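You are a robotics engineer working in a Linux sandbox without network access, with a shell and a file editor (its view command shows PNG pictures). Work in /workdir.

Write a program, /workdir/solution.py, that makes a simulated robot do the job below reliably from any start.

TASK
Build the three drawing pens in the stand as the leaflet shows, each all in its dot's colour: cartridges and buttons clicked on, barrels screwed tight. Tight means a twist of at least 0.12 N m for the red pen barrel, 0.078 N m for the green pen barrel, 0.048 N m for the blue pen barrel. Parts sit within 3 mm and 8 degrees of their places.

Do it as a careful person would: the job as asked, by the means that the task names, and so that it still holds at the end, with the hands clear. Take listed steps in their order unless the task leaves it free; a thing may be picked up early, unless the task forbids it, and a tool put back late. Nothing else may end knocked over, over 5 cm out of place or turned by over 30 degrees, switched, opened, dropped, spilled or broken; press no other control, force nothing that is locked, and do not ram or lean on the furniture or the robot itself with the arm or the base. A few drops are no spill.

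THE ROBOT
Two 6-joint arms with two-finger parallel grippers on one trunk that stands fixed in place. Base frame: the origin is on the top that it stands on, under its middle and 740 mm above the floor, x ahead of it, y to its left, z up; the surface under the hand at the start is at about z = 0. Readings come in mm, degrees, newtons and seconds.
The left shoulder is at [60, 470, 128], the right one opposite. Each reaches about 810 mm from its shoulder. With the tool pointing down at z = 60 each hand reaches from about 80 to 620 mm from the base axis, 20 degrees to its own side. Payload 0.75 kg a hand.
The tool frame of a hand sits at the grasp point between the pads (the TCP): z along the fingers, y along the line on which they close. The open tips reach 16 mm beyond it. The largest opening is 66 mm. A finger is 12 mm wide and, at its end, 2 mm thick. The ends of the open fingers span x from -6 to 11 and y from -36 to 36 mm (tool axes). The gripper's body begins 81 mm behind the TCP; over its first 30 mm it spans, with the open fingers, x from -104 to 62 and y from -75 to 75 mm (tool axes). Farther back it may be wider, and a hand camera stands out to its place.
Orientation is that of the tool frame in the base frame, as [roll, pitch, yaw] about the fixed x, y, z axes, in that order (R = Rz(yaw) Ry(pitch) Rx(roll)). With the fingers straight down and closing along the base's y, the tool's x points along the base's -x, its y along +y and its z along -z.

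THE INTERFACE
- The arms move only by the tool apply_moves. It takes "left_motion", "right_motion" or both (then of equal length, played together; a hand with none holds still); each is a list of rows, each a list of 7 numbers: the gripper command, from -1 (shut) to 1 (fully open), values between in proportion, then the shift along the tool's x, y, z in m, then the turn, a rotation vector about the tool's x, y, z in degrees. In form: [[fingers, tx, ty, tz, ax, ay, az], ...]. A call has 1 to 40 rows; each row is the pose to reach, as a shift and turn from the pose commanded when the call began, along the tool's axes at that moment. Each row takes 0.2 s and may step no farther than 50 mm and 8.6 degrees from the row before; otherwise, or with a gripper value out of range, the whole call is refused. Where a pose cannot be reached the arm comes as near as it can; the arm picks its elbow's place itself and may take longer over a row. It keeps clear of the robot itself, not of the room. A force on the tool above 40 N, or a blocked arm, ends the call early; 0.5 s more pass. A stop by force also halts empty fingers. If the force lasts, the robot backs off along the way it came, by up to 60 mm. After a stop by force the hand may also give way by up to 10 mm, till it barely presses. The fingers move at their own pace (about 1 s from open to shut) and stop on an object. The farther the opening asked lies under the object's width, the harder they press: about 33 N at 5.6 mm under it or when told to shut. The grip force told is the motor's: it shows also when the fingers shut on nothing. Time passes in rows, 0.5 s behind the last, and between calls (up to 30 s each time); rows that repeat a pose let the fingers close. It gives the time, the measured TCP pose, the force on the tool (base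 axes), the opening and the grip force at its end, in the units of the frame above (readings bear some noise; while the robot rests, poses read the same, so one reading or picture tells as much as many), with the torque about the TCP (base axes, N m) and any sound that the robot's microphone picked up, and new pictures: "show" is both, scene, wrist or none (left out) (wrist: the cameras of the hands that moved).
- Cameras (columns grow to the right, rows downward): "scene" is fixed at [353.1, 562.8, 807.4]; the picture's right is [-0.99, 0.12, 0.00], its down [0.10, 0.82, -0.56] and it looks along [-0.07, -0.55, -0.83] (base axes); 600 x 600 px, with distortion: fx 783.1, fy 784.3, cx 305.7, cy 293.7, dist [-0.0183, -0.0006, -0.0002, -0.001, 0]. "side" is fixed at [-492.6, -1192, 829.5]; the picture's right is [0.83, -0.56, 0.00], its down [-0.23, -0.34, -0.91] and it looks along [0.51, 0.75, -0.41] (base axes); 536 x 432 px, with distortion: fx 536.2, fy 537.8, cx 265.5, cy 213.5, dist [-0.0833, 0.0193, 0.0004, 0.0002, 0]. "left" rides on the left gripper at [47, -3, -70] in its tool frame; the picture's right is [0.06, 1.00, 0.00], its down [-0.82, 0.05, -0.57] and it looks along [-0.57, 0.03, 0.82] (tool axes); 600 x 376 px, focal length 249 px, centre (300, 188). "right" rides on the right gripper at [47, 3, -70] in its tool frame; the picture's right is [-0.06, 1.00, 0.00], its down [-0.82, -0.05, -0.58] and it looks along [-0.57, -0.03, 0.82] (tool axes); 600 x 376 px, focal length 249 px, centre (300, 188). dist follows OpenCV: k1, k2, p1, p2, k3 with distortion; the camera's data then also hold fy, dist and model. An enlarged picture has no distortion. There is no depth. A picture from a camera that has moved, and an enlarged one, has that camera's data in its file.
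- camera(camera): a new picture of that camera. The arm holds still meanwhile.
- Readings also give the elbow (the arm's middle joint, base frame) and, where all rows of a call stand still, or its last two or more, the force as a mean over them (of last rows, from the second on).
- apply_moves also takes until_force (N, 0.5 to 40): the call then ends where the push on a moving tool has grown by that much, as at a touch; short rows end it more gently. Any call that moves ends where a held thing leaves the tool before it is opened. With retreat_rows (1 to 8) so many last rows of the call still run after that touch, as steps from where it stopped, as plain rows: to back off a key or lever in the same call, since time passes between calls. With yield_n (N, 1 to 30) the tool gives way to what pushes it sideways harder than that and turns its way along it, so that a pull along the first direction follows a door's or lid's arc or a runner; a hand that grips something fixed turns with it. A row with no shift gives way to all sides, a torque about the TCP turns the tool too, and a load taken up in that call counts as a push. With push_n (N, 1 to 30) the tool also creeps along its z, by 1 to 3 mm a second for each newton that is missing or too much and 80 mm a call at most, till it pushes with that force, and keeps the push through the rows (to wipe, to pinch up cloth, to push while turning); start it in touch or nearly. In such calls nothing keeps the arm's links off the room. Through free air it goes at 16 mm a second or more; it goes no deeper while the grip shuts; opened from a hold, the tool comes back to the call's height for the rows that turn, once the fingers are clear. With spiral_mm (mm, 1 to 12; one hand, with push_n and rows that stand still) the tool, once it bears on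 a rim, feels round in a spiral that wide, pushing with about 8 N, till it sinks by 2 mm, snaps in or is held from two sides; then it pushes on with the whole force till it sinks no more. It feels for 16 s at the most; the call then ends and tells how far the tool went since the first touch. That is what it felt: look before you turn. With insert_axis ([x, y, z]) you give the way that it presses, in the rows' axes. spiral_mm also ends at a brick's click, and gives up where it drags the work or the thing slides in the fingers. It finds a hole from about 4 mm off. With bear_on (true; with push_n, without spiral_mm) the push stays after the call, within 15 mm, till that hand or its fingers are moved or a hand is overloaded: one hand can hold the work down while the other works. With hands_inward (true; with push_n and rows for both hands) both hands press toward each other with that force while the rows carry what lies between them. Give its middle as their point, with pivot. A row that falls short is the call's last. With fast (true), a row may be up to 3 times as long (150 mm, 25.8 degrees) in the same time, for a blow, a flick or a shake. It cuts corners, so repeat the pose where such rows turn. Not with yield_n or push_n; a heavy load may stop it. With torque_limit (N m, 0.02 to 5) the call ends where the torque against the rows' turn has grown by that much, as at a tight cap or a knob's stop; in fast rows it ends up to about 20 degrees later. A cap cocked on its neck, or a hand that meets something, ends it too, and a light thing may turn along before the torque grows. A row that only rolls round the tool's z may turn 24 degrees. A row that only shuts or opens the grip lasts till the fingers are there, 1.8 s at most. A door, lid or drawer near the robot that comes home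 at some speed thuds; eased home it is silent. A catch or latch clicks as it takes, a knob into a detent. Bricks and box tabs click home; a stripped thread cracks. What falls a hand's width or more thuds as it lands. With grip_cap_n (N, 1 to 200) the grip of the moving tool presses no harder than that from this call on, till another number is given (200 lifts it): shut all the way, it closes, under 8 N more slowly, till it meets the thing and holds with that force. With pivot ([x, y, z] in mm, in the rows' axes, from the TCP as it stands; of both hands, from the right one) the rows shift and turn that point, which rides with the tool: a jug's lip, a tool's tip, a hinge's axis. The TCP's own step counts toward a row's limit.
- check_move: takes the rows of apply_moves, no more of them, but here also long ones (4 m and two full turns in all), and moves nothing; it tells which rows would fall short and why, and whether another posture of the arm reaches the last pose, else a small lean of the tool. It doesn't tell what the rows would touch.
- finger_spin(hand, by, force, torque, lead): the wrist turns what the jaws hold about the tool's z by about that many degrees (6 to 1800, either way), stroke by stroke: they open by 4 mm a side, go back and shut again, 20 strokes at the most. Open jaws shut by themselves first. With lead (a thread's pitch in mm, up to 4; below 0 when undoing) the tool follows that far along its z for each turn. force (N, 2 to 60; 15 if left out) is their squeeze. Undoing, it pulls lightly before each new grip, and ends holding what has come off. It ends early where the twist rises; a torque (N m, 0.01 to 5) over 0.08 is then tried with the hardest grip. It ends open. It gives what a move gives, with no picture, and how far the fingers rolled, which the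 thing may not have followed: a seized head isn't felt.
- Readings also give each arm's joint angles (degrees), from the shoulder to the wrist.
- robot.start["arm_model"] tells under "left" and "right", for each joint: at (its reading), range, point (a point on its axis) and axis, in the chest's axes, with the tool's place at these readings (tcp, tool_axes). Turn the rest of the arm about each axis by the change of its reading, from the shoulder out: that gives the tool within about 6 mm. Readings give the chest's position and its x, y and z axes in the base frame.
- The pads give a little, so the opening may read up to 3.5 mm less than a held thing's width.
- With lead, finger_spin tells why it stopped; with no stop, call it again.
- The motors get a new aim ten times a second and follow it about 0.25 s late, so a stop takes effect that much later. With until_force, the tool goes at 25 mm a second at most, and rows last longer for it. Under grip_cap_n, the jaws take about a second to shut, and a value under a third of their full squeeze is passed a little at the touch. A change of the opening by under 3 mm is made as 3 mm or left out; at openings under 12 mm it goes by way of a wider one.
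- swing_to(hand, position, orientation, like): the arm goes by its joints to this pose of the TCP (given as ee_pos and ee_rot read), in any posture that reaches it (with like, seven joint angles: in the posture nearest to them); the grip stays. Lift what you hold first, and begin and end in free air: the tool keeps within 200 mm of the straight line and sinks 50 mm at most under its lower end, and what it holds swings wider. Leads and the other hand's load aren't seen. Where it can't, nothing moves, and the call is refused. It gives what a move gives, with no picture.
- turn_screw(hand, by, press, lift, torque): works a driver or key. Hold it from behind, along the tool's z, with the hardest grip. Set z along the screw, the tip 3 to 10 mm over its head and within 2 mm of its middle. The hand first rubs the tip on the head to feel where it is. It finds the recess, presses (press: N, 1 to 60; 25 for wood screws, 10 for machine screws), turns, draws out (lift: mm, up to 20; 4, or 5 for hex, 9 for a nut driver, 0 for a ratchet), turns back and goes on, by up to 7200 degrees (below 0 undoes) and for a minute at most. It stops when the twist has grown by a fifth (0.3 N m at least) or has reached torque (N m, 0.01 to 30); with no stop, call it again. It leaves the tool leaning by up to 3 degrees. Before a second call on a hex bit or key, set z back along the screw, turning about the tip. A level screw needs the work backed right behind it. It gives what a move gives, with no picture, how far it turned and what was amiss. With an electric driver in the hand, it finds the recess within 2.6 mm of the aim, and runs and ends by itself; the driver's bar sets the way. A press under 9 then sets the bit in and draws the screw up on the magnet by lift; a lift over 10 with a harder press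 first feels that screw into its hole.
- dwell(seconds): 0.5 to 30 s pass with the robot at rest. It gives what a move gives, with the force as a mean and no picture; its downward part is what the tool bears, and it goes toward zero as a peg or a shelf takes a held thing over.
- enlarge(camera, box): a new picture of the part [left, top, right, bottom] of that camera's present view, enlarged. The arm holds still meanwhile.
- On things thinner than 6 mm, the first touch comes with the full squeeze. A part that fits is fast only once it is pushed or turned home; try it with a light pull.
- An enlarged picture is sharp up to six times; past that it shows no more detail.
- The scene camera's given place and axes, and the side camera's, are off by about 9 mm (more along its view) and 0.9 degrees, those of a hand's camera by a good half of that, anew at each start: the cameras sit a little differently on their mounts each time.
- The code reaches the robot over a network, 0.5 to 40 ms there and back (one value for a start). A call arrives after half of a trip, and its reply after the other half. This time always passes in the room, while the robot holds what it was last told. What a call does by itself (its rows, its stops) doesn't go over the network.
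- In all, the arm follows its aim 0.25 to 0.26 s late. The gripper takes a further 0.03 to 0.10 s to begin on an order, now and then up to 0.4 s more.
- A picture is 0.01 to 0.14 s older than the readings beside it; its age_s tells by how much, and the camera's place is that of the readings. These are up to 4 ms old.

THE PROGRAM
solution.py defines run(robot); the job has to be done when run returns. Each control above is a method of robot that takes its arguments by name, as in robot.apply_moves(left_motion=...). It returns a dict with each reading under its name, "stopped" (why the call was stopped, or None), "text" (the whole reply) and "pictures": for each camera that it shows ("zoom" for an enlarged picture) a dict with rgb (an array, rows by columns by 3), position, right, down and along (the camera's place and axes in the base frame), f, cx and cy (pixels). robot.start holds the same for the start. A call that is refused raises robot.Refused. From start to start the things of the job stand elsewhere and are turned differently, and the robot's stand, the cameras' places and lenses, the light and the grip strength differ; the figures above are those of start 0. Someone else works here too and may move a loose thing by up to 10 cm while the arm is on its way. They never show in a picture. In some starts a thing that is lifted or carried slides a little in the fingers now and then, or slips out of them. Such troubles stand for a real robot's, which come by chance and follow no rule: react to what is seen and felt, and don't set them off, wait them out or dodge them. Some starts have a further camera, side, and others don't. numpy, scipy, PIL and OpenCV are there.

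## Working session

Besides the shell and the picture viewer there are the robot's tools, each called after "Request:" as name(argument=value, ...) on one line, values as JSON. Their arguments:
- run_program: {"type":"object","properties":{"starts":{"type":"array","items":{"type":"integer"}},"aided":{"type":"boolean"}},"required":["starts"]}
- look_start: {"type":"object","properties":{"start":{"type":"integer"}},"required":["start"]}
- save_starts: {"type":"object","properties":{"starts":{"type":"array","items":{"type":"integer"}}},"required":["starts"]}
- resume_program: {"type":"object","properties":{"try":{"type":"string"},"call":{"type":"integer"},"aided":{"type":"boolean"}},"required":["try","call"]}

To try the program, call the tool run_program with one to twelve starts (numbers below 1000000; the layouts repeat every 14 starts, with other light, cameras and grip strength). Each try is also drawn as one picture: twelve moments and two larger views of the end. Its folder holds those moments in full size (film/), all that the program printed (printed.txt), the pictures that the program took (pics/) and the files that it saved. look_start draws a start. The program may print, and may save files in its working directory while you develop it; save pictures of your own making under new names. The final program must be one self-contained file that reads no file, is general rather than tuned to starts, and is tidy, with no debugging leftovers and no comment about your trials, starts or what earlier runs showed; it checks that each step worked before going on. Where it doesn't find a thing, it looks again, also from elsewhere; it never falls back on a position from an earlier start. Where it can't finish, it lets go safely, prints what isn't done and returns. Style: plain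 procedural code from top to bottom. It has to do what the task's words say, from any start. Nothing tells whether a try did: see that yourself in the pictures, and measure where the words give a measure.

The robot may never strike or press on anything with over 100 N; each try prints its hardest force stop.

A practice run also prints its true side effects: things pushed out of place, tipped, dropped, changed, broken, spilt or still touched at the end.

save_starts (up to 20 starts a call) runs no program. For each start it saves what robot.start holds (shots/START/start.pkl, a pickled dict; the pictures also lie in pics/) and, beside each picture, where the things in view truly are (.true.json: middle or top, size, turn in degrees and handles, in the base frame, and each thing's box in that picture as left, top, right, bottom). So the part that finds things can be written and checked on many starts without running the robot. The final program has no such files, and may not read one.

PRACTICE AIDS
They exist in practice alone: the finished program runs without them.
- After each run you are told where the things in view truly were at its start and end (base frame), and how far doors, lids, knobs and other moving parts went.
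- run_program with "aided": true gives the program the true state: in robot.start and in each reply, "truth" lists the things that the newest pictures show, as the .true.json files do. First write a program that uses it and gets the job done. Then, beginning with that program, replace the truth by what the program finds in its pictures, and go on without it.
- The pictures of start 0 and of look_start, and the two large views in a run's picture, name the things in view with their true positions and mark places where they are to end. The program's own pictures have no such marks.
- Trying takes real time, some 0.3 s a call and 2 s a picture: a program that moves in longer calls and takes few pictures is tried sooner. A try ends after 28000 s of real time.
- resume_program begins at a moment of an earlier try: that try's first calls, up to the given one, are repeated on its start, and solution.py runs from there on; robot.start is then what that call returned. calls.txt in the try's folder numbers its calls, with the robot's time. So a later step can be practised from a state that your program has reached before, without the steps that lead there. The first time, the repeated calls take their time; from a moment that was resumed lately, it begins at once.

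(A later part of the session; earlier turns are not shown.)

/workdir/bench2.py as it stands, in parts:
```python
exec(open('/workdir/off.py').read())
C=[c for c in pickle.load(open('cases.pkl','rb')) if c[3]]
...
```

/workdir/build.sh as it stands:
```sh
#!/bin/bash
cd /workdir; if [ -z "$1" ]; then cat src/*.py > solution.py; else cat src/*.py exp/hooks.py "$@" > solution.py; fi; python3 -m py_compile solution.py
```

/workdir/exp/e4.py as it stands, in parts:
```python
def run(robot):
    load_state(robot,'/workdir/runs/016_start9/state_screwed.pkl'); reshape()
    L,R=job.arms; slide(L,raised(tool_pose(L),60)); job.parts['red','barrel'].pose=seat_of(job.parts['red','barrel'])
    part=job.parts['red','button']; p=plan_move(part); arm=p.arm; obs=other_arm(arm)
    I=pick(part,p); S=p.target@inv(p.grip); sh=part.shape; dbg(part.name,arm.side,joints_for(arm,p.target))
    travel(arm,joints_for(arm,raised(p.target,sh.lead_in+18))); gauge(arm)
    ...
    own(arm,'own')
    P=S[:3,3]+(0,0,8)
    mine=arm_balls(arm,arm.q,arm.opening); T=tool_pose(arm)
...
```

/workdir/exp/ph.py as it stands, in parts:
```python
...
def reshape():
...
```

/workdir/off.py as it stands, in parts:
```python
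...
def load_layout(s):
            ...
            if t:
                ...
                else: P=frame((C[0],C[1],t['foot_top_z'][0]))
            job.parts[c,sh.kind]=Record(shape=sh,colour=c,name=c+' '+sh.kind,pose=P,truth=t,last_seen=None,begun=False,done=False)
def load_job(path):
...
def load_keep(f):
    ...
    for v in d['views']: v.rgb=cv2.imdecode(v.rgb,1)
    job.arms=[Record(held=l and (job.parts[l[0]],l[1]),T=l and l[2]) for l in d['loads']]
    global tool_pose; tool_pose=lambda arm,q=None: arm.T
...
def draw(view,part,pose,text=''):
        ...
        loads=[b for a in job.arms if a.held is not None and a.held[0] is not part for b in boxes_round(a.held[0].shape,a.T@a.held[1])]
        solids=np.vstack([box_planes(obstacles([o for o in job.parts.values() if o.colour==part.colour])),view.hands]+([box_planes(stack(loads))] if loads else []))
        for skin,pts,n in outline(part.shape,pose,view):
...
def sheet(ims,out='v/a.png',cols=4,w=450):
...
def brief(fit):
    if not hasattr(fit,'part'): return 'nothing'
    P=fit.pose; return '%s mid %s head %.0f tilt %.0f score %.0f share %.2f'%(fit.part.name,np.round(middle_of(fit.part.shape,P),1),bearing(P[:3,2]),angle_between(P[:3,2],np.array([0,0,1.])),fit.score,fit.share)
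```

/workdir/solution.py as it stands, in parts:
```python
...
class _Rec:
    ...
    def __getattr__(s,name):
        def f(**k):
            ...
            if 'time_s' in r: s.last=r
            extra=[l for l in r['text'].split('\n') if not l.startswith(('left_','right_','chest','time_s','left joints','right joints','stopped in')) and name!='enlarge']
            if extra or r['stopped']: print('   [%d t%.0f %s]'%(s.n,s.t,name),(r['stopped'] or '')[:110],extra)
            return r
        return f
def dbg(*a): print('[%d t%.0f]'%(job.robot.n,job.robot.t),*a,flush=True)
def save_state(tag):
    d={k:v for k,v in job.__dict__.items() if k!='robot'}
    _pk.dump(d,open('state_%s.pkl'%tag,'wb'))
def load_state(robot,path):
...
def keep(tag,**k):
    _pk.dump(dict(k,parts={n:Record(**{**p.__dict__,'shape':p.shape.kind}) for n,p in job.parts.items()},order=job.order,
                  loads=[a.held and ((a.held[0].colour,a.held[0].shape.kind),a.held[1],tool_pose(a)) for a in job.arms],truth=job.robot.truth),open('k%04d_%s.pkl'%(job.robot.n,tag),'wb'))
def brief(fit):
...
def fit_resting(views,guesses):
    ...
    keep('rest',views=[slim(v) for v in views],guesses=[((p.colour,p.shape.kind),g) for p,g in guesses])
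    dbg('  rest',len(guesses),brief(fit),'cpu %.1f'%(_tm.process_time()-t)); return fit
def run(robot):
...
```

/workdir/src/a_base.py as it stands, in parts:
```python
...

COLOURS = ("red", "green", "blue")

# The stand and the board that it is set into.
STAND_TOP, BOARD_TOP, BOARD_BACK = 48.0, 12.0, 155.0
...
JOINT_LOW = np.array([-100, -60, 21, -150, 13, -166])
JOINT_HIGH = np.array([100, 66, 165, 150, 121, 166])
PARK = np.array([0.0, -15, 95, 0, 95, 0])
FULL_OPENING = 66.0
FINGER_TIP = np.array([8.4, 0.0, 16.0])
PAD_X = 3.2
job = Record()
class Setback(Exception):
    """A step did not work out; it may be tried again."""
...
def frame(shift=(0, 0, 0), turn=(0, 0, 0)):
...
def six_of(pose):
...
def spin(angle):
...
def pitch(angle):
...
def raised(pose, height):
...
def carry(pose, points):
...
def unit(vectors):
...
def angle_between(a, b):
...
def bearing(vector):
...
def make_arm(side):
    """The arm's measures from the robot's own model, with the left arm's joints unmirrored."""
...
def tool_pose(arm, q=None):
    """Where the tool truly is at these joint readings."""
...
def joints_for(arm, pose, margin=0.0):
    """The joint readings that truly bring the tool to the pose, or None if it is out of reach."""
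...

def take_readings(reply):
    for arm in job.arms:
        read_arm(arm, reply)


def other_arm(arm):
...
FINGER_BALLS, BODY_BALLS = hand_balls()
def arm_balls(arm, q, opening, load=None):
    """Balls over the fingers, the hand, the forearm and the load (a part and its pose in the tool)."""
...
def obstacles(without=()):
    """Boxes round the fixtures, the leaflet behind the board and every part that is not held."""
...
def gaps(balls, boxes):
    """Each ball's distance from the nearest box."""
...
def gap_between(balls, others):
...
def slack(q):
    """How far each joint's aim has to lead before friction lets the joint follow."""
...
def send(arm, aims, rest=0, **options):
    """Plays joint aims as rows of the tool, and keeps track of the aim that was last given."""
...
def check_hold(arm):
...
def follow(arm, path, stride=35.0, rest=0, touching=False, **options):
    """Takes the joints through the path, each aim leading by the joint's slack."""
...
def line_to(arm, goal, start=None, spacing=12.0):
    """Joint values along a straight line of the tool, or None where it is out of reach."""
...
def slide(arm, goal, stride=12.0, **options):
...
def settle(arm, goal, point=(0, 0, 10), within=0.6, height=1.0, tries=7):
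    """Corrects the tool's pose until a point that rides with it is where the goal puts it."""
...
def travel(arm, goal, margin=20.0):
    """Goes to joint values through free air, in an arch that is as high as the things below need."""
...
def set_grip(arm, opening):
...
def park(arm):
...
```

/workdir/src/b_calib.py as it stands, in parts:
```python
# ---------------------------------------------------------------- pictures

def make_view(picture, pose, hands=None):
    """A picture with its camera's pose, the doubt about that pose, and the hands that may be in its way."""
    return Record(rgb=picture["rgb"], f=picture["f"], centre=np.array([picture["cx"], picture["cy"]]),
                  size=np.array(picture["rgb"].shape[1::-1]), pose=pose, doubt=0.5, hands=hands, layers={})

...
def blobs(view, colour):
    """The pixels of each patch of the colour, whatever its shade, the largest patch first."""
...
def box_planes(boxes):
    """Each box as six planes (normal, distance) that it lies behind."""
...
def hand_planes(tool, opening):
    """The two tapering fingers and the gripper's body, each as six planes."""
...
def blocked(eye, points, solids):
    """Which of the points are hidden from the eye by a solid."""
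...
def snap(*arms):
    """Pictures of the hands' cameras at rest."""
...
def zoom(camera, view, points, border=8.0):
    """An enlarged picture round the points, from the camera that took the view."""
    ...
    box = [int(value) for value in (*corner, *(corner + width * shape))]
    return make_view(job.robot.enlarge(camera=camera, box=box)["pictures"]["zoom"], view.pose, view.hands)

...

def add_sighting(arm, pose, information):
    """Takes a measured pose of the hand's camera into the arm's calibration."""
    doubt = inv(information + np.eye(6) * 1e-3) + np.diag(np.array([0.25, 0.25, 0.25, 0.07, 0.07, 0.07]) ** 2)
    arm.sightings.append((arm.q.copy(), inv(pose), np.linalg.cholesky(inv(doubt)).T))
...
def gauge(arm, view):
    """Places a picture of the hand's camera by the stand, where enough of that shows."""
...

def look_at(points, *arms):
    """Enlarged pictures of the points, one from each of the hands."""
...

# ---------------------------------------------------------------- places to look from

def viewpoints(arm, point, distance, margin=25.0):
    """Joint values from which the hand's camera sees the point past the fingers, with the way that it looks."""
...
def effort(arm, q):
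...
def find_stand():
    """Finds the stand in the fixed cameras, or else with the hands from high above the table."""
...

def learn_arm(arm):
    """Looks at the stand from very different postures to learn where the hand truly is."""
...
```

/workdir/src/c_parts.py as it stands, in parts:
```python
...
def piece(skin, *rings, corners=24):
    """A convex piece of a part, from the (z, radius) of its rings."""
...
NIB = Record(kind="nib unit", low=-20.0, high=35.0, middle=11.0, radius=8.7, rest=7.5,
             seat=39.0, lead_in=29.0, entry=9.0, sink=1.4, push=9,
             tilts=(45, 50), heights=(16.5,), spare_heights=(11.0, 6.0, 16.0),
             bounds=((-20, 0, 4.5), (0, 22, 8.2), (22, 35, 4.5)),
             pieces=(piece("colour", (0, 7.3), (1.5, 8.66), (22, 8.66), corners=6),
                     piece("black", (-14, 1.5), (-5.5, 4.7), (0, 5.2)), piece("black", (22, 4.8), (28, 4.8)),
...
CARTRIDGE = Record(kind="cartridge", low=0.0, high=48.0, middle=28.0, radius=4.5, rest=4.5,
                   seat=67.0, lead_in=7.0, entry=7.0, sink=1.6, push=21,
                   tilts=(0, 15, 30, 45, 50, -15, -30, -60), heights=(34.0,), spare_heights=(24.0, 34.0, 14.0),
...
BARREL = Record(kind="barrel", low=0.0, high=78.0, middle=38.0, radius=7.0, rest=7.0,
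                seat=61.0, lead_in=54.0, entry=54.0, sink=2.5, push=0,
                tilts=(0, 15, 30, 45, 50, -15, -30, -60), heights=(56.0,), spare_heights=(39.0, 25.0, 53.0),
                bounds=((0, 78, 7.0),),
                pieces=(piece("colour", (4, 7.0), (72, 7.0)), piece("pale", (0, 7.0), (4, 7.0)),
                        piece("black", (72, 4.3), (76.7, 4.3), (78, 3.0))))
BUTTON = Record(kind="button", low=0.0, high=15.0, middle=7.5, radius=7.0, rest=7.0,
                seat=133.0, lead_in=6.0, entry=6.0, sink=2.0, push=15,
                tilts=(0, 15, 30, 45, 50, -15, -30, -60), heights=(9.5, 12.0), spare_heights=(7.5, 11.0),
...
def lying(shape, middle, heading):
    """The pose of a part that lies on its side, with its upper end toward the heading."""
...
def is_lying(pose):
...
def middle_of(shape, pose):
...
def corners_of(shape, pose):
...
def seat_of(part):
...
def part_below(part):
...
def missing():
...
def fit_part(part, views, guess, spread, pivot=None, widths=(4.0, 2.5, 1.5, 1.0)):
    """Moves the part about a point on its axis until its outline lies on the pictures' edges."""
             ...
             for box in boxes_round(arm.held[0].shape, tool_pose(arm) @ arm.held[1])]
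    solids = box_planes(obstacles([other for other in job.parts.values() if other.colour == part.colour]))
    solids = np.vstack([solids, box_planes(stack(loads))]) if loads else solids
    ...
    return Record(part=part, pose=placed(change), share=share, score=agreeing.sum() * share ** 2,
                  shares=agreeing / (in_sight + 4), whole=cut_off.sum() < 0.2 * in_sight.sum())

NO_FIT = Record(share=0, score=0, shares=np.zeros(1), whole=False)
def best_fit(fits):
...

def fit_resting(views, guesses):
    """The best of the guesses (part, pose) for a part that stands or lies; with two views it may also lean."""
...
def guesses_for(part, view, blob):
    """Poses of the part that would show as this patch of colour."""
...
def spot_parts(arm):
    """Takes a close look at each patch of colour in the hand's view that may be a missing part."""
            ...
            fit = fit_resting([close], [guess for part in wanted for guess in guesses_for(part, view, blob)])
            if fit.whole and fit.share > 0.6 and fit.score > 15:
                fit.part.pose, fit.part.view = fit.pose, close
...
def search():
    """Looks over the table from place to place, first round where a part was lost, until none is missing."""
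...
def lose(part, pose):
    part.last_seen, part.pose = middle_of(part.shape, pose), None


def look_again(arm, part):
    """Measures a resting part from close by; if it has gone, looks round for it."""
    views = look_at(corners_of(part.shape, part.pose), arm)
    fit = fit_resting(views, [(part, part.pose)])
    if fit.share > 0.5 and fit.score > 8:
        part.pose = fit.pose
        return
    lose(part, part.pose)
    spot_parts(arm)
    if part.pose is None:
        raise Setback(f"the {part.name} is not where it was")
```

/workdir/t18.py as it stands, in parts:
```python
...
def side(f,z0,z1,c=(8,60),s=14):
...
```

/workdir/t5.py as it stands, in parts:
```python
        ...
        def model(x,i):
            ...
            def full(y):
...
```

```bash
cd /workdir && cat > src/e_plan.py <<'E'
# ---------------------------------------------------------------- planning grips

RISE = 45.0


def hold(shape, tilt, height, on_floor):
    """The tool's pose in a part's frame; on a lying part the fingers end short of the floor."""
    slant = np.radians(tilt)
    depth = 6.0
    if on_floor:
        depth = min(depth, (shape.rest - 1.6 - 5.1 * abs(np.cos(slant))) / max(abs(np.sin(slant)), 0.01))
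    return frame((0, 0, height)) @ pitch(180 + tilt) @ frame((-PAD_X, 0, depth - FINGER_TIP[2]))


def gape(shape):
    return 2 * shape.radius + 9


def turns_of(shape):
    return range(0, 360, 60 if shape is NIB else 10)


def turned_like(pose, model, step=0.01):
    """The pose turned about its own z, by a multiple of step, to come nearest to the model."""
    between = inv(pose) @ model
    angle = bearing((between[0, 0] + between[1, 1], between[1, 0] - between[0, 1]))
    return pose @ spin(step * round(angle / step))


def merit(arm, tool, shape, boxes, rise=RISE):
    """How well the hand can come straight down to the pose: up to 0 with room all round, or None."""
    q = joints_for(arm, tool, 1.0)
    above = None if q is None else joints_for(arm, raised(tool, rise), 1.0)
    if above is None or np.abs(above - q).max() > 45:
        return None
    balls = arm_balls(arm, q, gape(shape)) + (0, 0, 3, 0)
    balls[2 * len(FINGER_BALLS):, 3] += 4
    room = gaps(balls, boxes).min()
    if room < 1.2:
        return None
    spare = np.minimum(np.minimum(q, above) - JOINT_LOW, JOINT_HIGH - np.maximum(q, above)) * (1, 1, 0.4, 1, 0.6, 2)
    return -max(0.0, 3.6 - room) * 3 - max(0.0, 12 - spare.min()) / 4 - (abs(q[3]) + abs(q[5]) / 3) / 300


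def best_of(options):
    return max((option for option in options if option is not None and option.merit is not None),
               key=lambda option: option.merit, default=None)


def best_turn(arm, shape, pose, grip, boxes, turns, rise=RISE):
    """The turn of the pose about its axis at which the grip suits the arm best."""
    options = []
    for turn in turns:
        turned = pose @ spin(turn)
        value = merit(arm, turned @ grip, shape, boxes, rise)
        if value is not None:
            options.append(Record(pose=turned, merit=value - 8 * abs(turned[2, 1]) * is_lying(pose)))
    return best_of(options)


def turns_to_take(shape, pose, slants=(0,)):
    """Turns about a resting part's axis; on a lying part they leave both fingers about level."""
    if not is_lying(pose):
        return turns_of(shape)
    level = np.degrees(np.arctan2(pose[2, 1], pose[2, 0]))
    return [level + half + slant for half in (0, 180) for slant in slants]


def ways_to_build_in(part, on_floor, boxes):
    """Each arm and grip that can bring the part into its place, with the best of the turns it may have there."""
    shape, found = part.shape, []
    for arm, tilt, height in itertools.product(job.arms, shape.tilts, shape.heights):
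        grip = hold(shape, tilt, height, on_floor)
        seat = best_turn(arm, shape, seat_of(part), grip, boxes, turns_of(shape), shape.lead_in + 18)
        if seat is not None:
            cost = abs(tilt) / 40 + (tilt < 0) + 0.3 * (height != shape.heights[0])
            found.append(Record(arm=arm, grip=grip, place=seat.pose, merit=seat.merit - cost))
    return found


def direct_move(part, pose, ways, boxes):
    """The best of the ways to build the part in by which it can also be taken from the pose."""
    plans = []
    for way in ways:
        take = best_turn(way.arm, part.shape, pose, way.grip, boxes, turns_to_take(part.shape, pose))
        if take is not None:
            plans.append(Record(arm=way.arm, grip=way.grip, take=take.pose, place=way.place, final=True,
                                merit=way.merit + take.merit))
    return best_of(plans)


def free_spots(part, boxes):
    """Poses on the front of the board from which the part can go straight to its place, the best first."""
    shape, spots = part.shape, []
    ways = {flat: sorted(ways_to_build_in(part, flat, boxes), key=lambda way: -way.merit)[:4] for flat in (True, False)}
    for x, y in itertools.product((-95, -120), range(-300, 301, 50)):
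        poses = [lying(shape, (x, y), heading) for heading in range(0, 360, 20)]
        for pose in poses + [frame((x, y, BOARD_TOP))] * (shape is not NIB):
            axis = carry(pose, np.outer(np.linspace(shape.low, shape.high, 5), (0, 0, 1)))
            if gaps(np.c_[axis[:, :2], np.full((5, 2), (BOARD_TOP + 21, 20))], boxes).min() > 0:
                onward = direct_move(part, pose, ways[is_lying(pose)], boxes)
                if onward is not None:
                    spots.append(Record(pose=pose, merit=onward.merit - abs(y - seat_of(part)[1, 3]) / 300))
    return sorted(spots, key=lambda spot: -spot.merit)


def way_to_put_down(arm, shape, grip, spots, boxes):
    best = None
    for spot in spots:
        if best is not None and spot.merit < best.merit + 0.3:
            break
        put = best_turn(arm, shape, spot.pose, grip, boxes, turns_to_take(shape, spot.pose))
        if put is not None:
            best = best_of([best, Record(pose=put.pose, merit=put.merit + spot.merit)])
    return best


def detour(part, boxes):
    """A move to a free spot, for a part that cannot be taken as it has to be held in the end."""
    shape, pose = part.shape, part.pose
    plans = []
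    for arm, tilt, height in itertools.product(job.arms, range(-135, 150, 15), shape.spare_heights):
        grip = hold(shape, tilt, height, abs(tilt) > 30)
        take = best_turn(arm, shape, pose, grip, boxes, turns_to_take(shape, pose, (0, -10, 10, -20, 20)))
        if take is not None:
            cost = abs(take.pose[2] @ grip[:, 2] + 1) * 3 + 0.5 * (height != shape.spare_heights[0])
            plans.append(Record(arm=arm, grip=grip, take=take.pose, final=False, merit=take.merit - cost))
    plans = sorted(plans, key=lambda plan: -plan.merit)[:14]
    spots = free_spots(part, boxes) if plans else []
    for plan in plans:
        put = way_to_put_down(plan.arm, shape, plan.grip, spots, boxes)
        plan.place, plan.merit = (None, None) if put is None else (put.pose, plan.merit + put.merit)
    return best_of(plans)


def plan_move(part):
    """How to take the part to its place; where that is tight or out of reach, to a free spot first."""
    boxes = obstacles([part])
    plan = direct_move(part, part.pose, ways_to_build_in(part, is_lying(part.pose), boxes), boxes)
    if plan is None or (plan.merit < -6 and not part.shifted):
        plan = detour(part, boxes) or plan
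    if plan is None:
        raise Setback(f"no hand gets at the {part.name}")
    return plan


E
cat > src/f_work.py <<'E'
# ---------------------------------------------------------------- taking and putting down

def rise(arm, height):
    """Lifts the hand straight up, by less where the arm does not reach that high."""
    for share in (1.0, 0.7, 0.4):
        goal = raised(tool_pose(arm), share * height)
        if line_to(arm, goal) is not None:
            slide(arm, goal)
            return
    raise Setback(f"the {arm.side} hand cannot rise")


def let_go(arm):
    part, in_tool = arm.held
    send(arm, [(arm.aim + arm.q) / 2, arm.q])
    part.pose, part.view, arm.held = tool_pose(arm) @ in_tool, None, None
    set_grip(arm, gape(part.shape))
    rise(arm, RISE)


def approach(part):
    """Brings a hand over the part and makes sure that it still lies as the plan takes it to."""
    for _ in range(5):
        if part.pose is None:
            search()
        if part.pose is None:
            raise Setback(f"the {part.name} is nowhere to be seen")
        plan = plan_move(part)
        park(other_arm(plan.arm))
        plan.arm.grip = gape(part.shape)
        travel(plan.arm, joints_for(plan.arm, raised(plan.take @ plan.grip, RISE)))
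        look_again(plan.arm, part)
        if part.pose is not None:
            found = turned_like(part.pose, plan.take)
            moved = norm(middle_of(part.shape, found) - middle_of(part.shape, plan.take))
            if moved < 4 and angle_between(found[:3, 2], plan.take[:3, 2]) < 8:
                plan.take = found
                return plan
    raise Setback(f"the {part.name} does not stay where it was seen")


def pick_up(part):
    plan = approach(part)
    arm, shape, goal = plan.arm, part.shape, plan.take @ plan.grip
    clear = np.clip(corners_of(shape, plan.take)[:, 2].max() - carry(goal, (PAD_X, 0, FINGER_TIP[2]))[2] + 7, 10, RISE)
    slide(arm, raised(goal, clear))
    settle(arm, raised(goal, clear), within=1.2, height=2.5)
    slide(arm, goal, 6.0)
    if not settle(arm, goal, within=0.9) and norm(six_of(inv(tool_pose(arm)) @ goal)[:3]) > 3:
        raise Setback(f"the fingers do not get round the {part.name}")
    set_grip(arm, 0.0)
    if not 1.35 * shape.radius < arm.opening < 2 * shape.radius + 1.5:
        raise Setback(f"the fingers missed the {part.name}")
    arm.held, part.pose = (part, inv(plan.grip)), None
    rise(arm, RISE + 20 * (shape is BARREL and part.begun))
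    return plan


def put_down(arm, place):
    part, in_tool = arm.held
    goal = place @ inv(in_tool)
    travel(arm, joints_for(arm, raised(goal, RISE)))
    slide(arm, raised(goal, 8))
    slide(arm, goal, 4.0)
    settle(arm, goal, within=4.0, tries=3)
    let_go(arm)
    part.shifted = True


# ---------------------------------------------------------------- lining up a held part

def post_watcher(arm, points, posts):
    """Brings the free hand to where its camera sees the points from the side, and not as from earlier posts."""
    watcher, centre = other_arm(arm), np.mean(points, axis=0)
    tool = tool_pose(arm)
    sweep = [joints_for(arm, raised(tool, height)) for height in (-70, -20, 25)]
    worker = np.vstack([arm_balls(arm, q, 35.0) for q in sweep + [arm.q] if q is not None])
    pen = [part for part in job.parts.values() if part.begun and norm(seat_of(part)[:2, 3] - centre[:2]) < 20]
    solids = np.vstack([box_planes(obstacles(pen)), hand_planes(tool, arm.opening)])
    own_way = unit(centre - carry(tool, arm.mount[:3, 3]))
    watcher.grip, options = FULL_OPENING, []
    for distance in (150, 190, 240, 300):
        for q, way in viewpoints(watcher, centre, distance, 22.0):
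            if gap_between(arm_balls(watcher, q, FULL_OPENING), worker) > 35:
                seen = 1 - blocked(centre - distance * way, points, solids).mean()
                fresh = min([1.0] + [0.3 + norm(way - earlier) for earlier in posts])
                value = seen ** 2 * (1 - (way @ own_way) ** 2) * (1 - way[2] ** 2) * fresh / (distance + 200)
                options.append(Record(q=q, way=way, merit=value * (1 - 0.05 * effort(watcher, q))))
    if not options:
        raise Setback("the other hand has no place to watch from")
    best = best_of(options)
    posts.append(best.way)
    travel(watcher, best.q)


def rim_of(pose, height, radius):
    return carry(pose, piece(None, (height, radius), corners=12).points)


def fit_in_pen(part, views, guess, play):
    """Fits a part of a pen, which may lean about its socket; play is the doubt about its height."""
    spread = np.array([1.0, 1.0, play, 3.0, 3.0, 2.0 if part.shape is NIB else 0.01])
    about = frame((0, 0, STAND_TOP - 4 - part.shape.seat))
    leans = [(0, 0, 0)] + [spin(turn)[:3, 0] * 3 for turn in range(0, 360, 60)]
    best = NO_FIT
    for lean in leans:
        start = guess @ about @ frame(turn=lean) @ inv(about)
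        best = best_fit([best, fit_part(part, views, start, spread, about[2, 3], (5.0, 3.0, 2.0, 1.5, 1.0))])
        if best.shares.min() > 0.6:
            break
    return best


def fit_in_hand(arm, views):
    """Fits the held part, which may have slid or swung between the pads."""
    part, in_tool = arm.held
    shape = part.shape
    height = carry(inv(in_tool), (PAD_X, 0, 10))[2]
    about = frame((0, 0, height))
    askew = shape is NIB and arm.opening < 15.2
    spread = np.array([3.0, 1.5, 4.0, 0.7, 5.0, 10.0 if askew else 2.0 if shape is NIB else 0.01])
    best = NO_FIT
    for slip, swing in itertools.product((0, -6, 6, -12, 12), (0, -12, 12)):
        starts = [tool_pose(arm) @ in_tool @ about @ frame((0, 0, slip), (0, swing, 0)) @ inv(about) @ spin(turn)
                  for turn in ((0, 15, 30, -15) if askew else (0,))]
        best = best_fit([best] + [fit_part(part, views, start, spread, height) for start in starts])
        if best.share > 0.7 and best.shares.min() > 0.5:
            break
    return best


def agree_with(fit, closes, others):
    """Shifts further pictures from the same moment as far as the fit had to shift its own."""
    for close, other, shift in zip(closes, others, fit.shifts):
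        other.pose, other.doubt = close.pose @ frame((*-shift, 0)), 0.15


def line_up(arm, place):
    """Measures the held part against what it goes on, with both hands' cameras; gives the pose that it has to take."""
    part, in_tool = arm.held
    below, seat = part_below(part), seat_of(part)
    targets = [corners_of(part.shape, tool_pose(arm) @ in_tool)]
    targets += [corners_of(below.shape, below.pose)] if below else []
    pictures = look_at([arm, other_arm(arm)], *targets)
    if below:
        fit = fit_in_pen(below, pictures[1], below.pose, 1.0)
        if fit.shares.min() < 0.3 or fit.share < 0.4:
            return None
        agree_with(fit, pictures[1], pictures[0])
        below.pose = fit.pose
        mouth = carry(fit.pose, (0, 0, part.shape.seat + part.shape.entry - below.shape.seat))
        seat[:3, 3] = mouth - (0, 0, part.shape.entry)
    fit = fit_in_hand(arm, pictures[0])
    if fit.share < 0.4:
        return None
    arm.held = part, inv(tool_pose(arm)) @ fit.pose
    return turned_like(seat, place @ inv(in_tool) @ arm.held[1], 60 if part.shape is NIB else 0.01)


# ---------------------------------------------------------------- building a part in

def rates(arm, point):
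    """How far a point that rides with the tool moves for a degree of each joint."""
    here = carry(tool_pose(arm), point)
    return np.array([carry(tool_pose(arm, arm.q + 0.01 * step), point) - here for step in np.eye(6)]).T / 0.01


def leaning_aim(arm, q, point, force):
    """The aim at which the soft joints, standing at q, press the point down with the force."""
    sinking = -rates(arm, point)[2]
    torques = force * np.degrees(sinking) / 1000
    return q + np.degrees(torques / STIFFNESS) + np.sign(sinking) * slack(q) * (0, 1, 1, 0, 0, 0)


def peck(arm, place):
    """Sets the held part down lightly on its place; tells whether it went in rather than landing on the rim.

    Joints that turn back jump. So the part is steered over the place by the light joints, and
    lowered by the shoulder alone.
    """
    part, in_tool = arm.held
    shape, point = part.shape, in_tool[:3, 3]
    mouth = place[:3, 3] + (0, 0, shape.entry)
    hover = raised(place, shape.entry + 5) @ inv(in_tool)
    slide(arm, raised(hover, 3), 6.0)
    slide(arm, hover)
    steady, light = joints_for(arm, hover, -3.0), np.array([0.4, 0, 0, 1, 1, 0])
    for _ in range(16):
        moves, offset = rates(arm, point), mouth - carry(tool_pose(arm), point)
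        fall = moves[:, 1] / moves[2, 1]
        miss = (offset - fall * offset[2])[:2]
        if norm(miss) < 0.5:
            break
        step = light * (np.linalg.pinv((moves - np.outer(fall, moves[2]))[:2] * light) @ miss)
        height = moves[2] @ step - offset[2]
        if not 3 < height < 8:
            step[1] = (5 - height) / moves[2, 1]
        aim = arm.q + step + np.sign(step) * slack(arm.q) * (np.abs(step) * norm(moves, axis=0) > 0.15)
        aim[[2, 5]] = steady[[2, 5]]
        send(arm, [aim])
    else:
        return False
    aim, shoulder = arm.q.copy(), np.eye(6)[1]
    aim[[2, 5]] = steady[[2, 5]]
    drop = (offset[2] - 4) / moves[2, 1]
    send(arm, [aim + shoulder * (slack(arm.q)[1] + share * drop) for share in (0.5, 1.0)])
    check_hold(arm)
    return carry(tool_pose(arm), point)[2] < mouth[2] - shape.sink


def enter(arm, place):
    """Lines the held part up and tries it on its place until it goes in; gives the pose in which it did."""
    part = arm.held[0]
    shape, posts = part.shape, []

    def hover():
        return raised(place, shape.lead_in + 16) @ inv(arm.held[1])

    travel(arm, joints_for(arm, hover()))
    for attempt in range(12):
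        slide(arm, hover())
        if attempt % 3 == 0:
            ends = [rim_of(raised(place, shape.lead_in + 16), height, shape.radius) for height in (0, 6)]
            post_watcher(arm, np.vstack(ends + [rim_of(place, shape.entry + 0.5, shape.radius)]), posts)
        measured = line_up(arm, place)
        if measured is None:
            continue
        place = measured
        off = six_of(inv(tool_pose(arm)) @ hover())
        if norm(off[:3]) > 9 or norm(off[3:]) > 6:
            continue
        for turn in (0, 1):
            aside = 0.9 * (attempt > 0) * turn * spin(137 * attempt)[:3, 0]
            if peck(arm, frame(aside) @ place):
                return place
    raise Setback(f"the {part.name} does not go on")


def press_home(arm, place):
    """Presses the entered part straight down, harder step by step; tells whether it clicked."""
    part, in_tool = arm.held
    shape, clicks = part.shape, job.clicks
    if shape is BARREL:
        place = turned_like(seat_of(part), place)
        slide(arm, raised(place, 7) @ inv(in_tool), 4.0, touching=True)
    for force in range(0, shape.push + 1, 3):
        goal = place.copy()
        goal[2, 3] = (tool_pose(arm) @ in_tool)[2, 3] - 1
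        q = joints_for(arm, goal @ inv(in_tool), -5.0)
        reply = send(arm, np.linspace(arm.aim, leaning_aim(arm, arm.q if q is None else q, in_tool[:3, 3], force), 3)[1:])
        check_hold(arm)
        if reply["stopped"] or job.clicks > clicks:
            break
    return job.clicks > clicks


def inspect(arm, part):
    """How far above its seat the part stands, as both hands see it."""
    for _ in range(2):
        views = look_at([arm, other_arm(arm)], corners_of(part.shape, part.pose))[0]
        for view in views:
            view.doubt = min(view.doubt, 1.0)
        fit = fit_in_pen(part, views, part.pose, 4.0)
        if fit.share > 0.45:
            part.pose = fit.pose
            return fit.pose[2, 3] - part.shape.seat
        post_watcher(arm, corners_of(part.shape, part.pose), [])
    lose(part, part.pose)
    raise Setback(f"the {part.name} is not in its place")


def build_in(part):
    for _ in range(3):
        plan = pick_up(part)
        if plan.final:
            break
        put_down(plan.arm, plan.place)
    else:
        raise Setback(f"the {part.name} cannot be taken the right way")
    arm, shape = plan.arm, part.shape
    part.begun = True
    for _ in range(3):
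        if press_home(arm, enter(arm, plan.place)) or not shape.clicks:
            break
        rise(arm, shape.lead_in + 16)
    else:
        raise Setback(f"the {part.name} does not click")
    let_go(arm)
    part.seated = shape.clicks
    part.seated = inspect(arm, part) < shape.proud or shape.clicks
    if not part.seated:
        raise Setback(f"the {part.name} stands too high")


# ---------------------------------------------------------------- screwing a barrel tight

GRIP_HEIGHT, STROKE, STROKE_OPENING = 125.0, 150.0, 32.0


def screwing_pose(arm, part, roll):
    """The tool's pose upright over the pen, with the wrist rolled to the given angle."""
    socket = seat_of(part)[:3, 3]
    out = bearing(socket - carry(arm.base, arm.shoulder))
    return frame((socket[0], socket[1], GRIP_HEIGHT), (0, 0, out)) @ pitch(180) @ spin(roll)


def roll_by(arm, angle, step, **options):
    count = int(np.ceil(abs(angle) / step))
    return send(arm, [arm.aim + np.eye(6)[5] * angle * (i + 1) / count for i in range(count)], **options)


def grip_barrel(arm, part):
    """Winds the open hand back round the barrel, grips it where it is seen, and stands it upright."""
    upright = screwing_pose(arm, part, -STROKE)
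    roll_by(arm, joints_for(arm, upright)[5] - arm.aim[5] - 0.01, 20)
    views = look_at([arm], corners_of(part.shape, part.pose))[0]
    views[0].doubt = 0.2
    fit = fit_in_pen(part, views, part.pose, 1.5)
    if fit.share > 0.4:
        part.pose = fit.pose
    axis = carry(part.pose, (0, 0, GRIP_HEIGHT - part.pose[2, 3]))
    goal = upright @ frame((carry(inv(upright), axis)[0] - 1.0, 0, 0))
    slide(arm, goal)
    settle(arm, goal, within=0.9, height=2.0, tries=4)
    set_grip(arm, 0.0)
    if not 11 < arm.opening < 15.5:
        raise Setback(f"the fingers missed the {part.name}")
    send(arm, [leaning_aim(arm, joints_for(arm, upright @ frame((-0.5, 0, 0))), (0, 0, 0), 3)], rest=1)


def tighten(arm, wanted):
    """Turns on in small steps until the twist is as wanted or the pads slip; gives the highest twist."""
    send(arm, [leaning_aim(arm, arm.q, (0, 0, 0), 3)])
    peak, since = 0.0, 0
    while peak < wanted and since < 4 and arm.aim[5] < JOINT_HIGH[5] - 3:
        roll_by(arm, 2.5, 2.5, rest=1)
        wound_up = STIFFNESS[5] * np.radians(arm.aim[5] - arm.q[5] - 0.3)
        twist = (wound_up + arm.twist - 0.04) / 2
        peak, since = max(peak, twist), 0 if twist > peak + 0.004 else since + 1
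    return peak


def screw_tight(part):
    needed = TIGHT[part.colour]
    boxes = obstacles([part])
    choice = best_of(Record(arm=arm, merit=merit(arm, screwing_pose(arm, part, 0), part.shape, boxes))
                     for arm in job.arms)
    if choice is None:
        raise Setback(f"no hand reaches over the {part.name}")
    arm = choice.arm
    park(other_arm(arm))
    arm.grip = STROKE_OPENING
    start = screwing_pose(arm, part, -STROKE)
    travel(arm, joints_for(arm, raised(start, RISE)))
    slide(arm, start, 6.0)
    peaks = []
    for _ in range(9):
        grip_barrel(arm, part)
        peak = 0.0
        while peak < 0.045 and arm.q[5] < STROKE - 25:
            if not roll_by(arm, STROKE - 10 - arm.aim[5], 6, torque_limit=0.06)["stopped"]:
                break
            peak = tighten(arm, 1.3 * needed + 0.025)
        send(arm, [arm.q])
        set_grip(arm, STROKE_OPENING)
        peaks += [peak] * (peak > 0.045)
        if peak > 1.3 * needed or len(peaks) == 3:
            break
    rise(arm, RISE)
    post_watcher(arm, rim_of(seat_of(part), 2, 8.0), [])
    if inspect(arm, part) > 1.8 or max(peaks, default=0) < needed:
        raise Setback(f"the {part.name} is not tight")


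E
cat > src/g_run.py <<'E'
# ---------------------------------------------------------------- the job

def clear_hand(arm):
    """After a setback: takes the hand up and away, and puts down what it still holds."""
    if arm.held is not None and arm.opening < arm.held[0].shape.radius:
        lose(arm.held[0], tool_pose(arm) @ arm.held[1])
        arm.held = None
    send(arm, [arm.q])
    if arm.held is None and arm.grip < STROKE_OPENING - 10:
        set_grip(arm, max(arm.opening + 8, 18))
    if tool_pose(arm)[2, 3] < 190:
        rise(arm, min(70, 200 - tool_pose(arm)[2, 3]))
    if arm.held is not None:
        part, in_tool = arm.held
        park(other_arm(arm))
        boxes = obstacles()
        spots = free_spots(part, boxes)
        spots += [Record(pose=raised(spot.pose, 4), merit=spot.merit - 8) for spot in spots]
        put = way_to_put_down(arm, part.shape, inv(in_tool), spots, boxes)
        if put is None:
            raise Setback(f"there is no place to put the {part.name} down")
        put_down(arm, put.pose)


def attempt(step, *arguments):
    """Tries a step, and tells whether it worked; if not, the hands are made ready for another try."""
    try:
        step(*arguments)
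        return True
    except (Setback, job.robot.Refused) as trouble:
        print(trouble)
    if step is not clear_hand:
        for arm in sorted(job.arms, key=lambda arm: arm.held is not None):
            attempt(clear_hand, arm) or attempt(clear_hand, arm)
    return False


def get_ready():
    for arm in job.arms[::-1]:
        follow(arm, [np.r_[arm.q[0], PARK[1:]], PARK])
    find_stand()
    for arm in job.arms:
        learn_arm(arm)
        park(arm)


def finish(part):
    if not part.seated:
        build_in(part)
    if part.shape is BARREL:
        screw_tight(part)
    part.done = True


def run(robot):
    job.robot, job.stand, job.clicks = robot, np.eye(4), 0
    job.parts = {(colour, shape.kind): Record(colour=colour, shape=shape, name=f"{colour} {shape.kind}", pose=None,
                                              view=None, last_seen=None, shifted=False, begun=False, seated=False,
                                              done=False)
                 for shape in SHAPES for colour in COLOURS}
    job.arms = [make_arm(side) for side in ("left", "right")]
    if attempt(get_ready) or attempt(get_ready):
        attempt(search)
        for shape, _, colour in itertools.product(SHAPES, range(5), COLOURS):
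            part = job.parts[colour, shape.kind]
            if not part.done and (shape is NIB or part_below(part).done):
                attempt(finish, part)
    for arm in job.arms:
        attempt(park, arm)
    undone = [part.name for part in job.parts.values() if not part.done]
    print("Not built in: " + ", ".join(undone) if undone else "All three pens are built.")
E
python3 - <<'E'
s=open('/workdir/src/a_base.py').read()
s=s.replace('''COLOURS = ("red", "green", "blue")
''','''COLOURS = ("red", "green", "blue")
TIGHT = {"red": 0.12, "green": 0.078, "blue": 0.048}  # N m
''')
s=s.replace('''PARK = np.array''','''STIFFNESS = np.array([57, 290, 300, 57, 125, 10.4])  # N m for each radian that a joint trails its aim
PARK = np.array''')
s=s.replace('''def take_readings(reply):
''','''def take_readings(reply):
    job.clicks += any("snap" in line or "click" in line for line in reply["text"].splitlines() if "heard" in line)
''')
open('/workdir/src/a_base.py','w').write(s)
s=open('/workdir/src/b_calib.py').read()
a=s.index('def look_at('); b=s.index('# ---------------------------------------------------------------- places to look from')
s=s[:a]+'''def look_at(arms, *targets):
    """For each set of points, an enlarged picture from each of the hands."""
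    views = snap(*arms)
    for arm, view in zip(arms, views):
        gauge(arm, view)
    return [[zoom(arm.side, view, points, 12.0) for arm, view in zip(arms, views)] for points in targets]


'''+s[b:]
s=s.replace('''def make_view(picture, pose, hands=None):''','''def make_view(picture, pose, hands=None, doubt=1.0):''').replace("doubt=0.5, hands","doubt=doubt, hands")
s=s.replace('''    return make_view(job.robot.enlarge(camera=camera, box=box)["pictures"]["zoom"], view.pose, view.hands)''','''    picture = job.robot.enlarge(camera=camera, box=box)["pictures"]["zoom"]
    return make_view(picture, view.pose, view.hands, view.doubt)''')
s=s.replace('''        add_sighting(arm, pose, information)
        view.pose = pose
''','''        add_sighting(arm, pose, information)
        view.pose, view.doubt = pose, 0.3
''')
open('/workdir/src/b_calib.py','w').write(s)
s=open('/workdir/src/c_parts.py').read()
a=s.index('def look_again(')
s=s[:a]+'''def look_again(arm, part):
    """Measures a resting part from close by, together with the picture that it was found in; else looks round."""
    close = look_at([arm], corners_of(part.shape, part.pose))[0][0]
    close.doubt = 0.3
    guesses = [(part, part.pose)]
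    for blob in blobs(close, part.colour)[:1]:
        guesses += guesses_for(part, close, blob[::5])
    if part.view is not None:
        part.view.doubt = 2.0
        fit = fit_resting([close, part.view], guesses)
        if fit.shares.min() > 0.5:
            part.pose = fit.pose
            return
    fit = fit_resting([close], guesses)
    if fit.share > 0.55 and fit.score > 15:
        part.pose, part.view = fit.pose, close
    else:
        lose(part, part.pose)
        spot_parts(arm)


'''
s=s.replace("fit.whole and fit.share > 0.6 and fit.score > 15","fit.whole and fit.share > 0.55 and fit.score > 18")
s=s.replace('''    part.last_seen, part.pose = middle_of(part.shape, pose), None''','''    part.last_seen, part.pose, part.view = middle_of(part.shape, pose), None, None''')
s=s.replace('''                  shares=agreeing / (in_sight + 4), whole=cut_off.sum() < 0.2 * in_sight.sum())''','''                  shares=agreeing / (in_sight + 4), whole=cut_off.sum() < 0.2 * in_sight.sum(),
                  shifts=change[6:].reshape(-1, 2))''')
s=s.replace('''    solids = box_planes(obstacles([other for other in job.parts.values() if other.colour == part.colour]))''','''    solids = box_planes(obstacles([other for other in job.parts.values() if other is part or (
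        other.begun and other.colour == part.colour and other.shape.seat < part.shape.seat)]))''')
s=s.replace("sink=1.4, push=9,","sink=1.4, push=9, clicks=False, proud=1.5,").replace("sink=1.6, push=21,","sink=1.6, push=21, clicks=True, proud=1.5,")
s=s.replace("sink=2.5, push=0,","sink=2.5, push=6, clicks=False, proud=7.5,").replace("sink=2.0, push=15,","sink=2.0, push=15, clicks=True, proud=1.5,")
open('/workdir/src/c_parts.py','w').write(s)
E
cat > exp/hooks.py <<'E'


# ======== development hooks
import pickle as _pk, time as _tm, traceback as _tb, os as _os
np.set_printoptions(precision=2,suppress=True,linewidth=200)
def _log(*a):
    with open('log.txt','a') as f: print(*a,file=f)
def dbg(*a): _log('[%d t%.0f]'%(job.robot.n,job.robot.t),*a)
class _Rec:
    def __init__(s,robot): s._r=robot; s.start=robot.start; s.Refused=robot.Refused; s.n=0; s.last=robot.start; s.t=0; s.truth={}
    def __getattr__(s,name):
        def f(**k):
            s.n+=1
            try: r=getattr(s._r,name)(**k)
            except s.Refused as e: _log('   [%d REFUSED]'%s.n,e,''.join(_tb.format_stack(limit=6))); raise
            s.t=r.get('time_s',s.t)
            if r.get('pictures') and 'truth' in r: s.truth={t['name']:t for t in r['truth']}
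            if 'time_s' in r: s.last=r
            extra=[l[:150] for l in r['text'].split('\n') if not l.startswith(('left_','right_','chest','time_s','left joints','right joints','stopped in')) and name!='enlarge']
            if extra or r['stopped']: _log('   [%d t%.0f %s]'%(s.n,s.t,name),(r['stopped'] or '')[:110],extra)
            return r
        return f
def slim(view): return view and Record(**{**view.__dict__,'layers':{},'rgb':cv2.imencode('.png',view.rgb)[1]})
def save_state(tag):
    for p in job.parts.values():
        if p.view is not None: p.view.layers={}
    _pk.dump({k:v for k,v in job.__dict__.items() if k!='robot'},open('state_%s.pkl'%tag,'wb'))
def load_state(robot,path):
    job.__dict__.update(_pk.load(open(path,'rb'))); job.robot=_Rec(robot)
    for p in job.parts.values(): p.shape=[s for s in SHAPES if s.kind==p.shape.kind][0]
def keep(tag,**k):
    _pk.dump(dict(k,parts={n:Record(**{**p.__dict__,'shape':p.shape.kind,'view':None}) for n,p in job.parts.items()},order=job.order,
                  loads=[(a.held and ((a.held[0].colour,a.held[0].shape.kind),a.held[1]),tool_pose(a),a.opening) for a in job.arms],truth=job.robot.truth),open('k%04d_%s.pkl'%(job.robot.n,tag),'wb'))
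def brief(fit):
    if not hasattr(fit,'part'): return 'nothing'
    P=fit.pose; return '%s o %s mid %s ax %s head %.0f sc %.0f sh %s shift %s%s'%(fit.part.name,np.round(P[:3,3],1),np.round(middle_of(fit.part.shape,P),1),np.round(P[:2,2]*57.3,1),bearing(P[:3,2]),fit.score,fit.shares,np.round(fit.shifts.ravel(),1),'' if fit.whole else ' cut')
def _key(p): return (p.colour,p.shape.kind)
def _wrap(name,after=None,before=None):
    f=globals()[name]
    def g(*a,**k):
        if before: before(*a,**k)
        t=_tm.process_time()
        try: r=f(*a,**k)
        except Setback as e:
            if not hasattr(e,'told'): e.told=1; dbg('SETBACK in',name,e)
            raise
        if after: after(r,_tm.process_time()-t,*a,**k)
        return r
    globals()[name]=g
def _rest(r,t,views,guesses):
    keep('rest%d'%len(views),views=[slim(v) for v in views],guesses=[(_key(p),g) for p,g in guesses],out=hasattr(r,'part') and (_key(r.part),r.pose)); dbg('  rest',brief(r))
def _pen(r,t,part,views,guess,play):
    keep('pen',views=[slim(v) for v in views],part=_key(part),guess=guess,play=play,out=hasattr(r,'part') and (_key(r.part),r.pose)); dbg('  pen',brief(r),[v.doubt for v in views])
def _hand(r,t,arm,views):
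    keep('hand',views=[slim(v) for v in views],arm=job.arms.index(arm),out=hasattr(r,'part') and (_key(r.part),r.pose))
    dbg('  hand',brief(r),hasattr(r,'pose') and np.round(six_of(inv(tool_pose(arm)@arm.held[1])@r.pose),1),'open',arm.opening)
_wrap('fit_resting',_rest); _wrap('fit_in_pen',_pen); _wrap('fit_in_hand',_hand)
_wrap('plan_move',lambda p,t,part: dbg('plan',part.name,p.arm.side,'final' if p.final else 'DETOUR','merit %.1f'%p.merit,'tilt %.0f'%angle_between(-p.grip[:3,2],np.array([0,0,1.])),'q',np.round(joints_for(p.arm,p.place@p.grip,-9)),'cpu %.1f'%t))
_wrap('pick_up',lambda p,t,part: dbg('picked',p.arm.opening))
_wrap('put_down',lambda r,t,arm,place: dbg('put down',place[:3,3]))
_wrap('post_watcher',lambda r,t,arm,pts,posts: dbg('  post',posts[-1],'dist %.0f'%norm(carry(tool_pose(other_arm(arm)),other_arm(arm).mount[:3,3])-np.mean(pts,axis=0)),'cpu %.1f'%t))
def _rel(arm,place): P=tool_pose(arm)@arm.held[1]; return np.round(P[:3,3]-place[:3,3],1),np.round(P[:2,2]*57.3,1)
_n0=[0]
_wrap('peck',lambda r,t,arm,place: dbg('  peck','IN' if r else 'rim','n',job.robot.n-_n0[0],*_rel(arm,place)),lambda *a:_n0.__setitem__(0,job.robot.n))
_wrap('press_home',lambda r,t,arm,place: dbg('  press',r,'n',job.robot.n-_n0[0],*_rel(arm,place)),lambda *a:_n0.__setitem__(0,job.robot.n))
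_wrap('inspect',lambda r,t,arm,part: dbg('  inspect %.1f'%r))
_wrap('grip_barrel',lambda r,t,arm,part: dbg('  grip',arm.side,arm.opening,tool_pose(arm)[:3,3]))
_wrap('roll_by',lambda r,t,arm,angle,step,**o: step<10 and dbg('    roll %.0f q6 %.1f lag %.2f Mz %.2f open %.1f'%(angle,arm.q[5],arm.aim[5]-arm.q[5],arm.twist,arm.opening),tool_pose(arm)[:3,3]))
_wrap('tighten',lambda r,t,arm,w: dbg('  tighten %.3f wanted %.3f'%(r,w)))
_wrap('learn_arm',lambda r,t,arm: dbg(arm.side,len(arm.sightings),arm.errors))
_wrap('search',lambda r,t: dbg('searched, missing',[p.name for p in missing()]))
_wrap('finish',lambda r,t,part: dbg('DONE',part.name),lambda part:(save_state('%04d'%job.robot.n),dbg('BEGIN',part.name)))
_wrap('clear_hand',None,lambda arm: dbg('clear hand',arm.side))
_wrap('get_ready'); _wrap('park')
_run=run
def run(robot): _run(_Rec(robot))
def carry_on():
    for shape, _, colour in itertools.product(SHAPES, range(5), COLOURS):
        part = job.parts[colour, shape.kind]
        if not part.done and (shape is NIB or part_below(part).done):
            attempt(finish, part)
    for arm in job.arms: attempt(park, arm)
    print([part.name for part in job.parts.values() if not part.done])
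E
echo "" > exp/full.py
python3 - <<'E'
s=open('/workdir/off.py').read()
s=s.replace("last_seen=None,begun=False,done=False)","last_seen=None,begun=False,done=False,shifted=False,seated=False,view=None)")
s=s.replace("job.arms=[Record(held=l and (job.parts[l[0]],l[1]),T=l and l[2]) for l in d['loads']]","job.arms=[Record(held=l and l[0] and (job.parts[l[0][0]],l[0][1]),T=l and l[1],opening=l and l[2]) for l in d['loads']]")
s=s.replace("obstacles([o for o in job.parts.values() if o.colour==part.colour])","obstacles([o for o in job.parts.values() if o is part or (o.begun and o.colour==part.colour and o.shape.seat<part.shape.seat)])")
s+='''
def show(files,out='v/a.png',cols=4,w=480):
    ims=[]
    for f in files:
        d=load_keep(f)
        for v in d['views']: ims.append(draw(v,d['out'] and job.parts[d['out'][0]],d['out'][1] if d['out'] else None,f.split('start')[1][:-4]))
    sheet(ims,out,cols,w)
def kf(run,s,*ns): return [f for n in ns for f in sorted(glob.glob(f'/workdir/runs/{run:03d}_start{s}/k{n:04d}_*.pkl'))]
'''
open('/workdir/off.py','w').write(s)
E
cat > t20.py <<'E'
exec(open('/workdir/off.py').read())
for s in range(int(sys.argv[1]),14,2):
    load_layout(s); out=[]
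    for p in job.parts.values():
        if p.pose is None: out.append(p.name+' ?'); continue
        t=time.time()
        try: pl=plan_move(p); out.append('%s%s:%s%s%.0f/%.1f%s'%(p.colour[0],p.shape.kind[:2],pl.arm.side[0].upper(),'' if pl.final else '*',angle_between(-pl.grip[:3,2],np.array([0,0,1.])),pl.merit,'(%.0fs)'%(time.time()-t) if time.time()-t>3 else ''))
        except Setback as e: out.append(p.name+' NONE')
        p.pose=seat_of(p); p.begun=True
    print(s,' '.join(out),flush=True)
E
./build.sh exp/full.py; (python3 t20.py 0 & python3 t20.py 1; wait)
```

```text
0 rni:L*90/-1.9 gni:L*105/-2.2 bni:R50/-2.0 rca:L0/-0.0 gca:L0/-0.0 bca:L15/-0.6 rba:R45/-1.6 gba:R30/-1.1 bba:R15/-0.6 rbu:R45/-1.6 green button NONE bbu:R15/-0.6
1 rni:L*90/-1.8 gni:R*120/-2.4 bni:L45/-1.7 rca:L0/-0.0 gca:L0/-0.0 bca:L15/-0.5 rba:R30/-1.2 gba:R15/-1.0 bba:R15/-0.5 rbu:R30/-1.0 gbu:R15/-0.7 bbu:R0/-0.1
3 rni:L*90/-1.7 gni:L*90/-1.8 bni:L45/-1.8 rca:L0/-0.0 gca:L0/-0.0 bca:L15/-0.6 rba:R45/-1.6 gba:R30/-1.1 bba:R15/-0.6 rbu:R45/-1.5 gbu:R30/-1.0 bbu:R15/-0.5
2 rni:L45/-3.7 gni:L*75/-2.2 bni:L*120/-3.0 rca:L0/-0.0 gca:L0/-0.0 bca:L15/-0.6 rba:R45/-1.6 gba:R30/-1.1 bba:R15/-0.6 rbu:R45/-1.5 gbu:R30/-1.2 bbu:R15/-0.5
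5 rni:L*90/-1.8 gni:L50/-5.1 blue nib unit NONE rca:L0/-0.0 gca:L0/-0.0 bca:L15/-0.5 rba:R30/-1.2 gba:R15/-1.0 bba:R15/-0.5 rbu:R30/-1.1 gbu:L0/-0.1 bbu:R0/-0.1
4 rni:L*90/-1.8 green nib unit NONE bni:L*75/-2.6 rca:L0/-0.0 gca:L0/-0.0 bca:L15/-0.6 rba:R45/-1.6 gba:R30/-1.1 bba:R15/-0.6 rbu:R45/-1.5 gbu:L0/-0.5 bbu:R15/-0.5
7 red nib unit NONE gni:L*90/-1.7 bni:L45/-4.7 rca:L0/-0.0 gca:L0/-0.0 bca:L15/-0.6 rba:R45/-1.6 gba:R30/-1.1 bba:R15/-0.6 rbu:L15/-0.7 gbu:L0/-0.5 bbu:R15/-0.6
6 rni:L*75/-4.3 gni:L*105/-2.0 bni:L*105/-2.3 rca:L0/-0.0 gca:L0/-0.0 bca:L15/-0.6 rba:R45/-1.6 gba:R30/-1.1 bba:R15/-0.6 rbu:R30/-3.9 gbu:L30/-1.2 bbu:R15/-0.5
9 rni:L*90/-2.0 gni:L*105/-5.8 bni:L*90/-1.9 rca:L0/-0.0 gca:L0/-0.0 bca:L15/-0.6 rba:R45/-1.6 gba:R30/-1.1 bba:R15/-0.6 rbu:R45/-1.5 gbu:R30/-1.1 bbu:R15/-0.5
8 rni:L*75/-3.0 gni:L*90/-1.7 bni:L*120/-2.4 rca:L0/-0.0 gca:L0/-0.0 bca:L0/-0.1 rba:L30/-1.1 gba:R45/-1.6 bba:R30/-1.1 rbu:L30/-1.1 gbu:L0/-0.3 blue button NONE
11 rni:L*90/-1.9 gni:R*105/-2.0 bni:L*90/-1.8 rca:L0/-0.0 gca:L0/-0.0 bca:L15/-0.6 rba:R45/-1.6 gba:R30/-1.1 bba:R15/-0.6 rbu:R45/-1.4 gbu:L15/-0.7 bbu:R15/-0.6
10 red nib unit NONE gni:L*120/-2.3 bni:L50/-2.1 rca:L0/-0.0 gca:L0/-0.0 bca:L15/-0.6 rba:R45/-1.6 gba:R30/-1.1 bba:R15/-0.6 rbu:R45/-1.5 gbu:L15/-0.7 bbu:R15/-0.6
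12 rni:L*105/-2.1 gni:L*120/-2.4 bni:L45/-3.7 rca:L0/-0.0 gca:L0/-0.0 bca:L15/-0.6 rba:R45/-1.6 gba:R30/-1.1 bba:R15/-0.6 rbu:R45/-1.5 gbu:L0/-0.5 bbu:R15/-0.7
13 rni:L*90/-1.8 gni:R*90/-1.8 bni:L*105/-4.3 rca:L0/-0.0 gca:L0/-0.0 bca:L15/-0.5 rba:R30/-1.2 gba:R15/-1.0 bba:R15/-0.5 rbu:R30/-1.0 gbu:R15/-0.6 bbu:R0/-0.1
```

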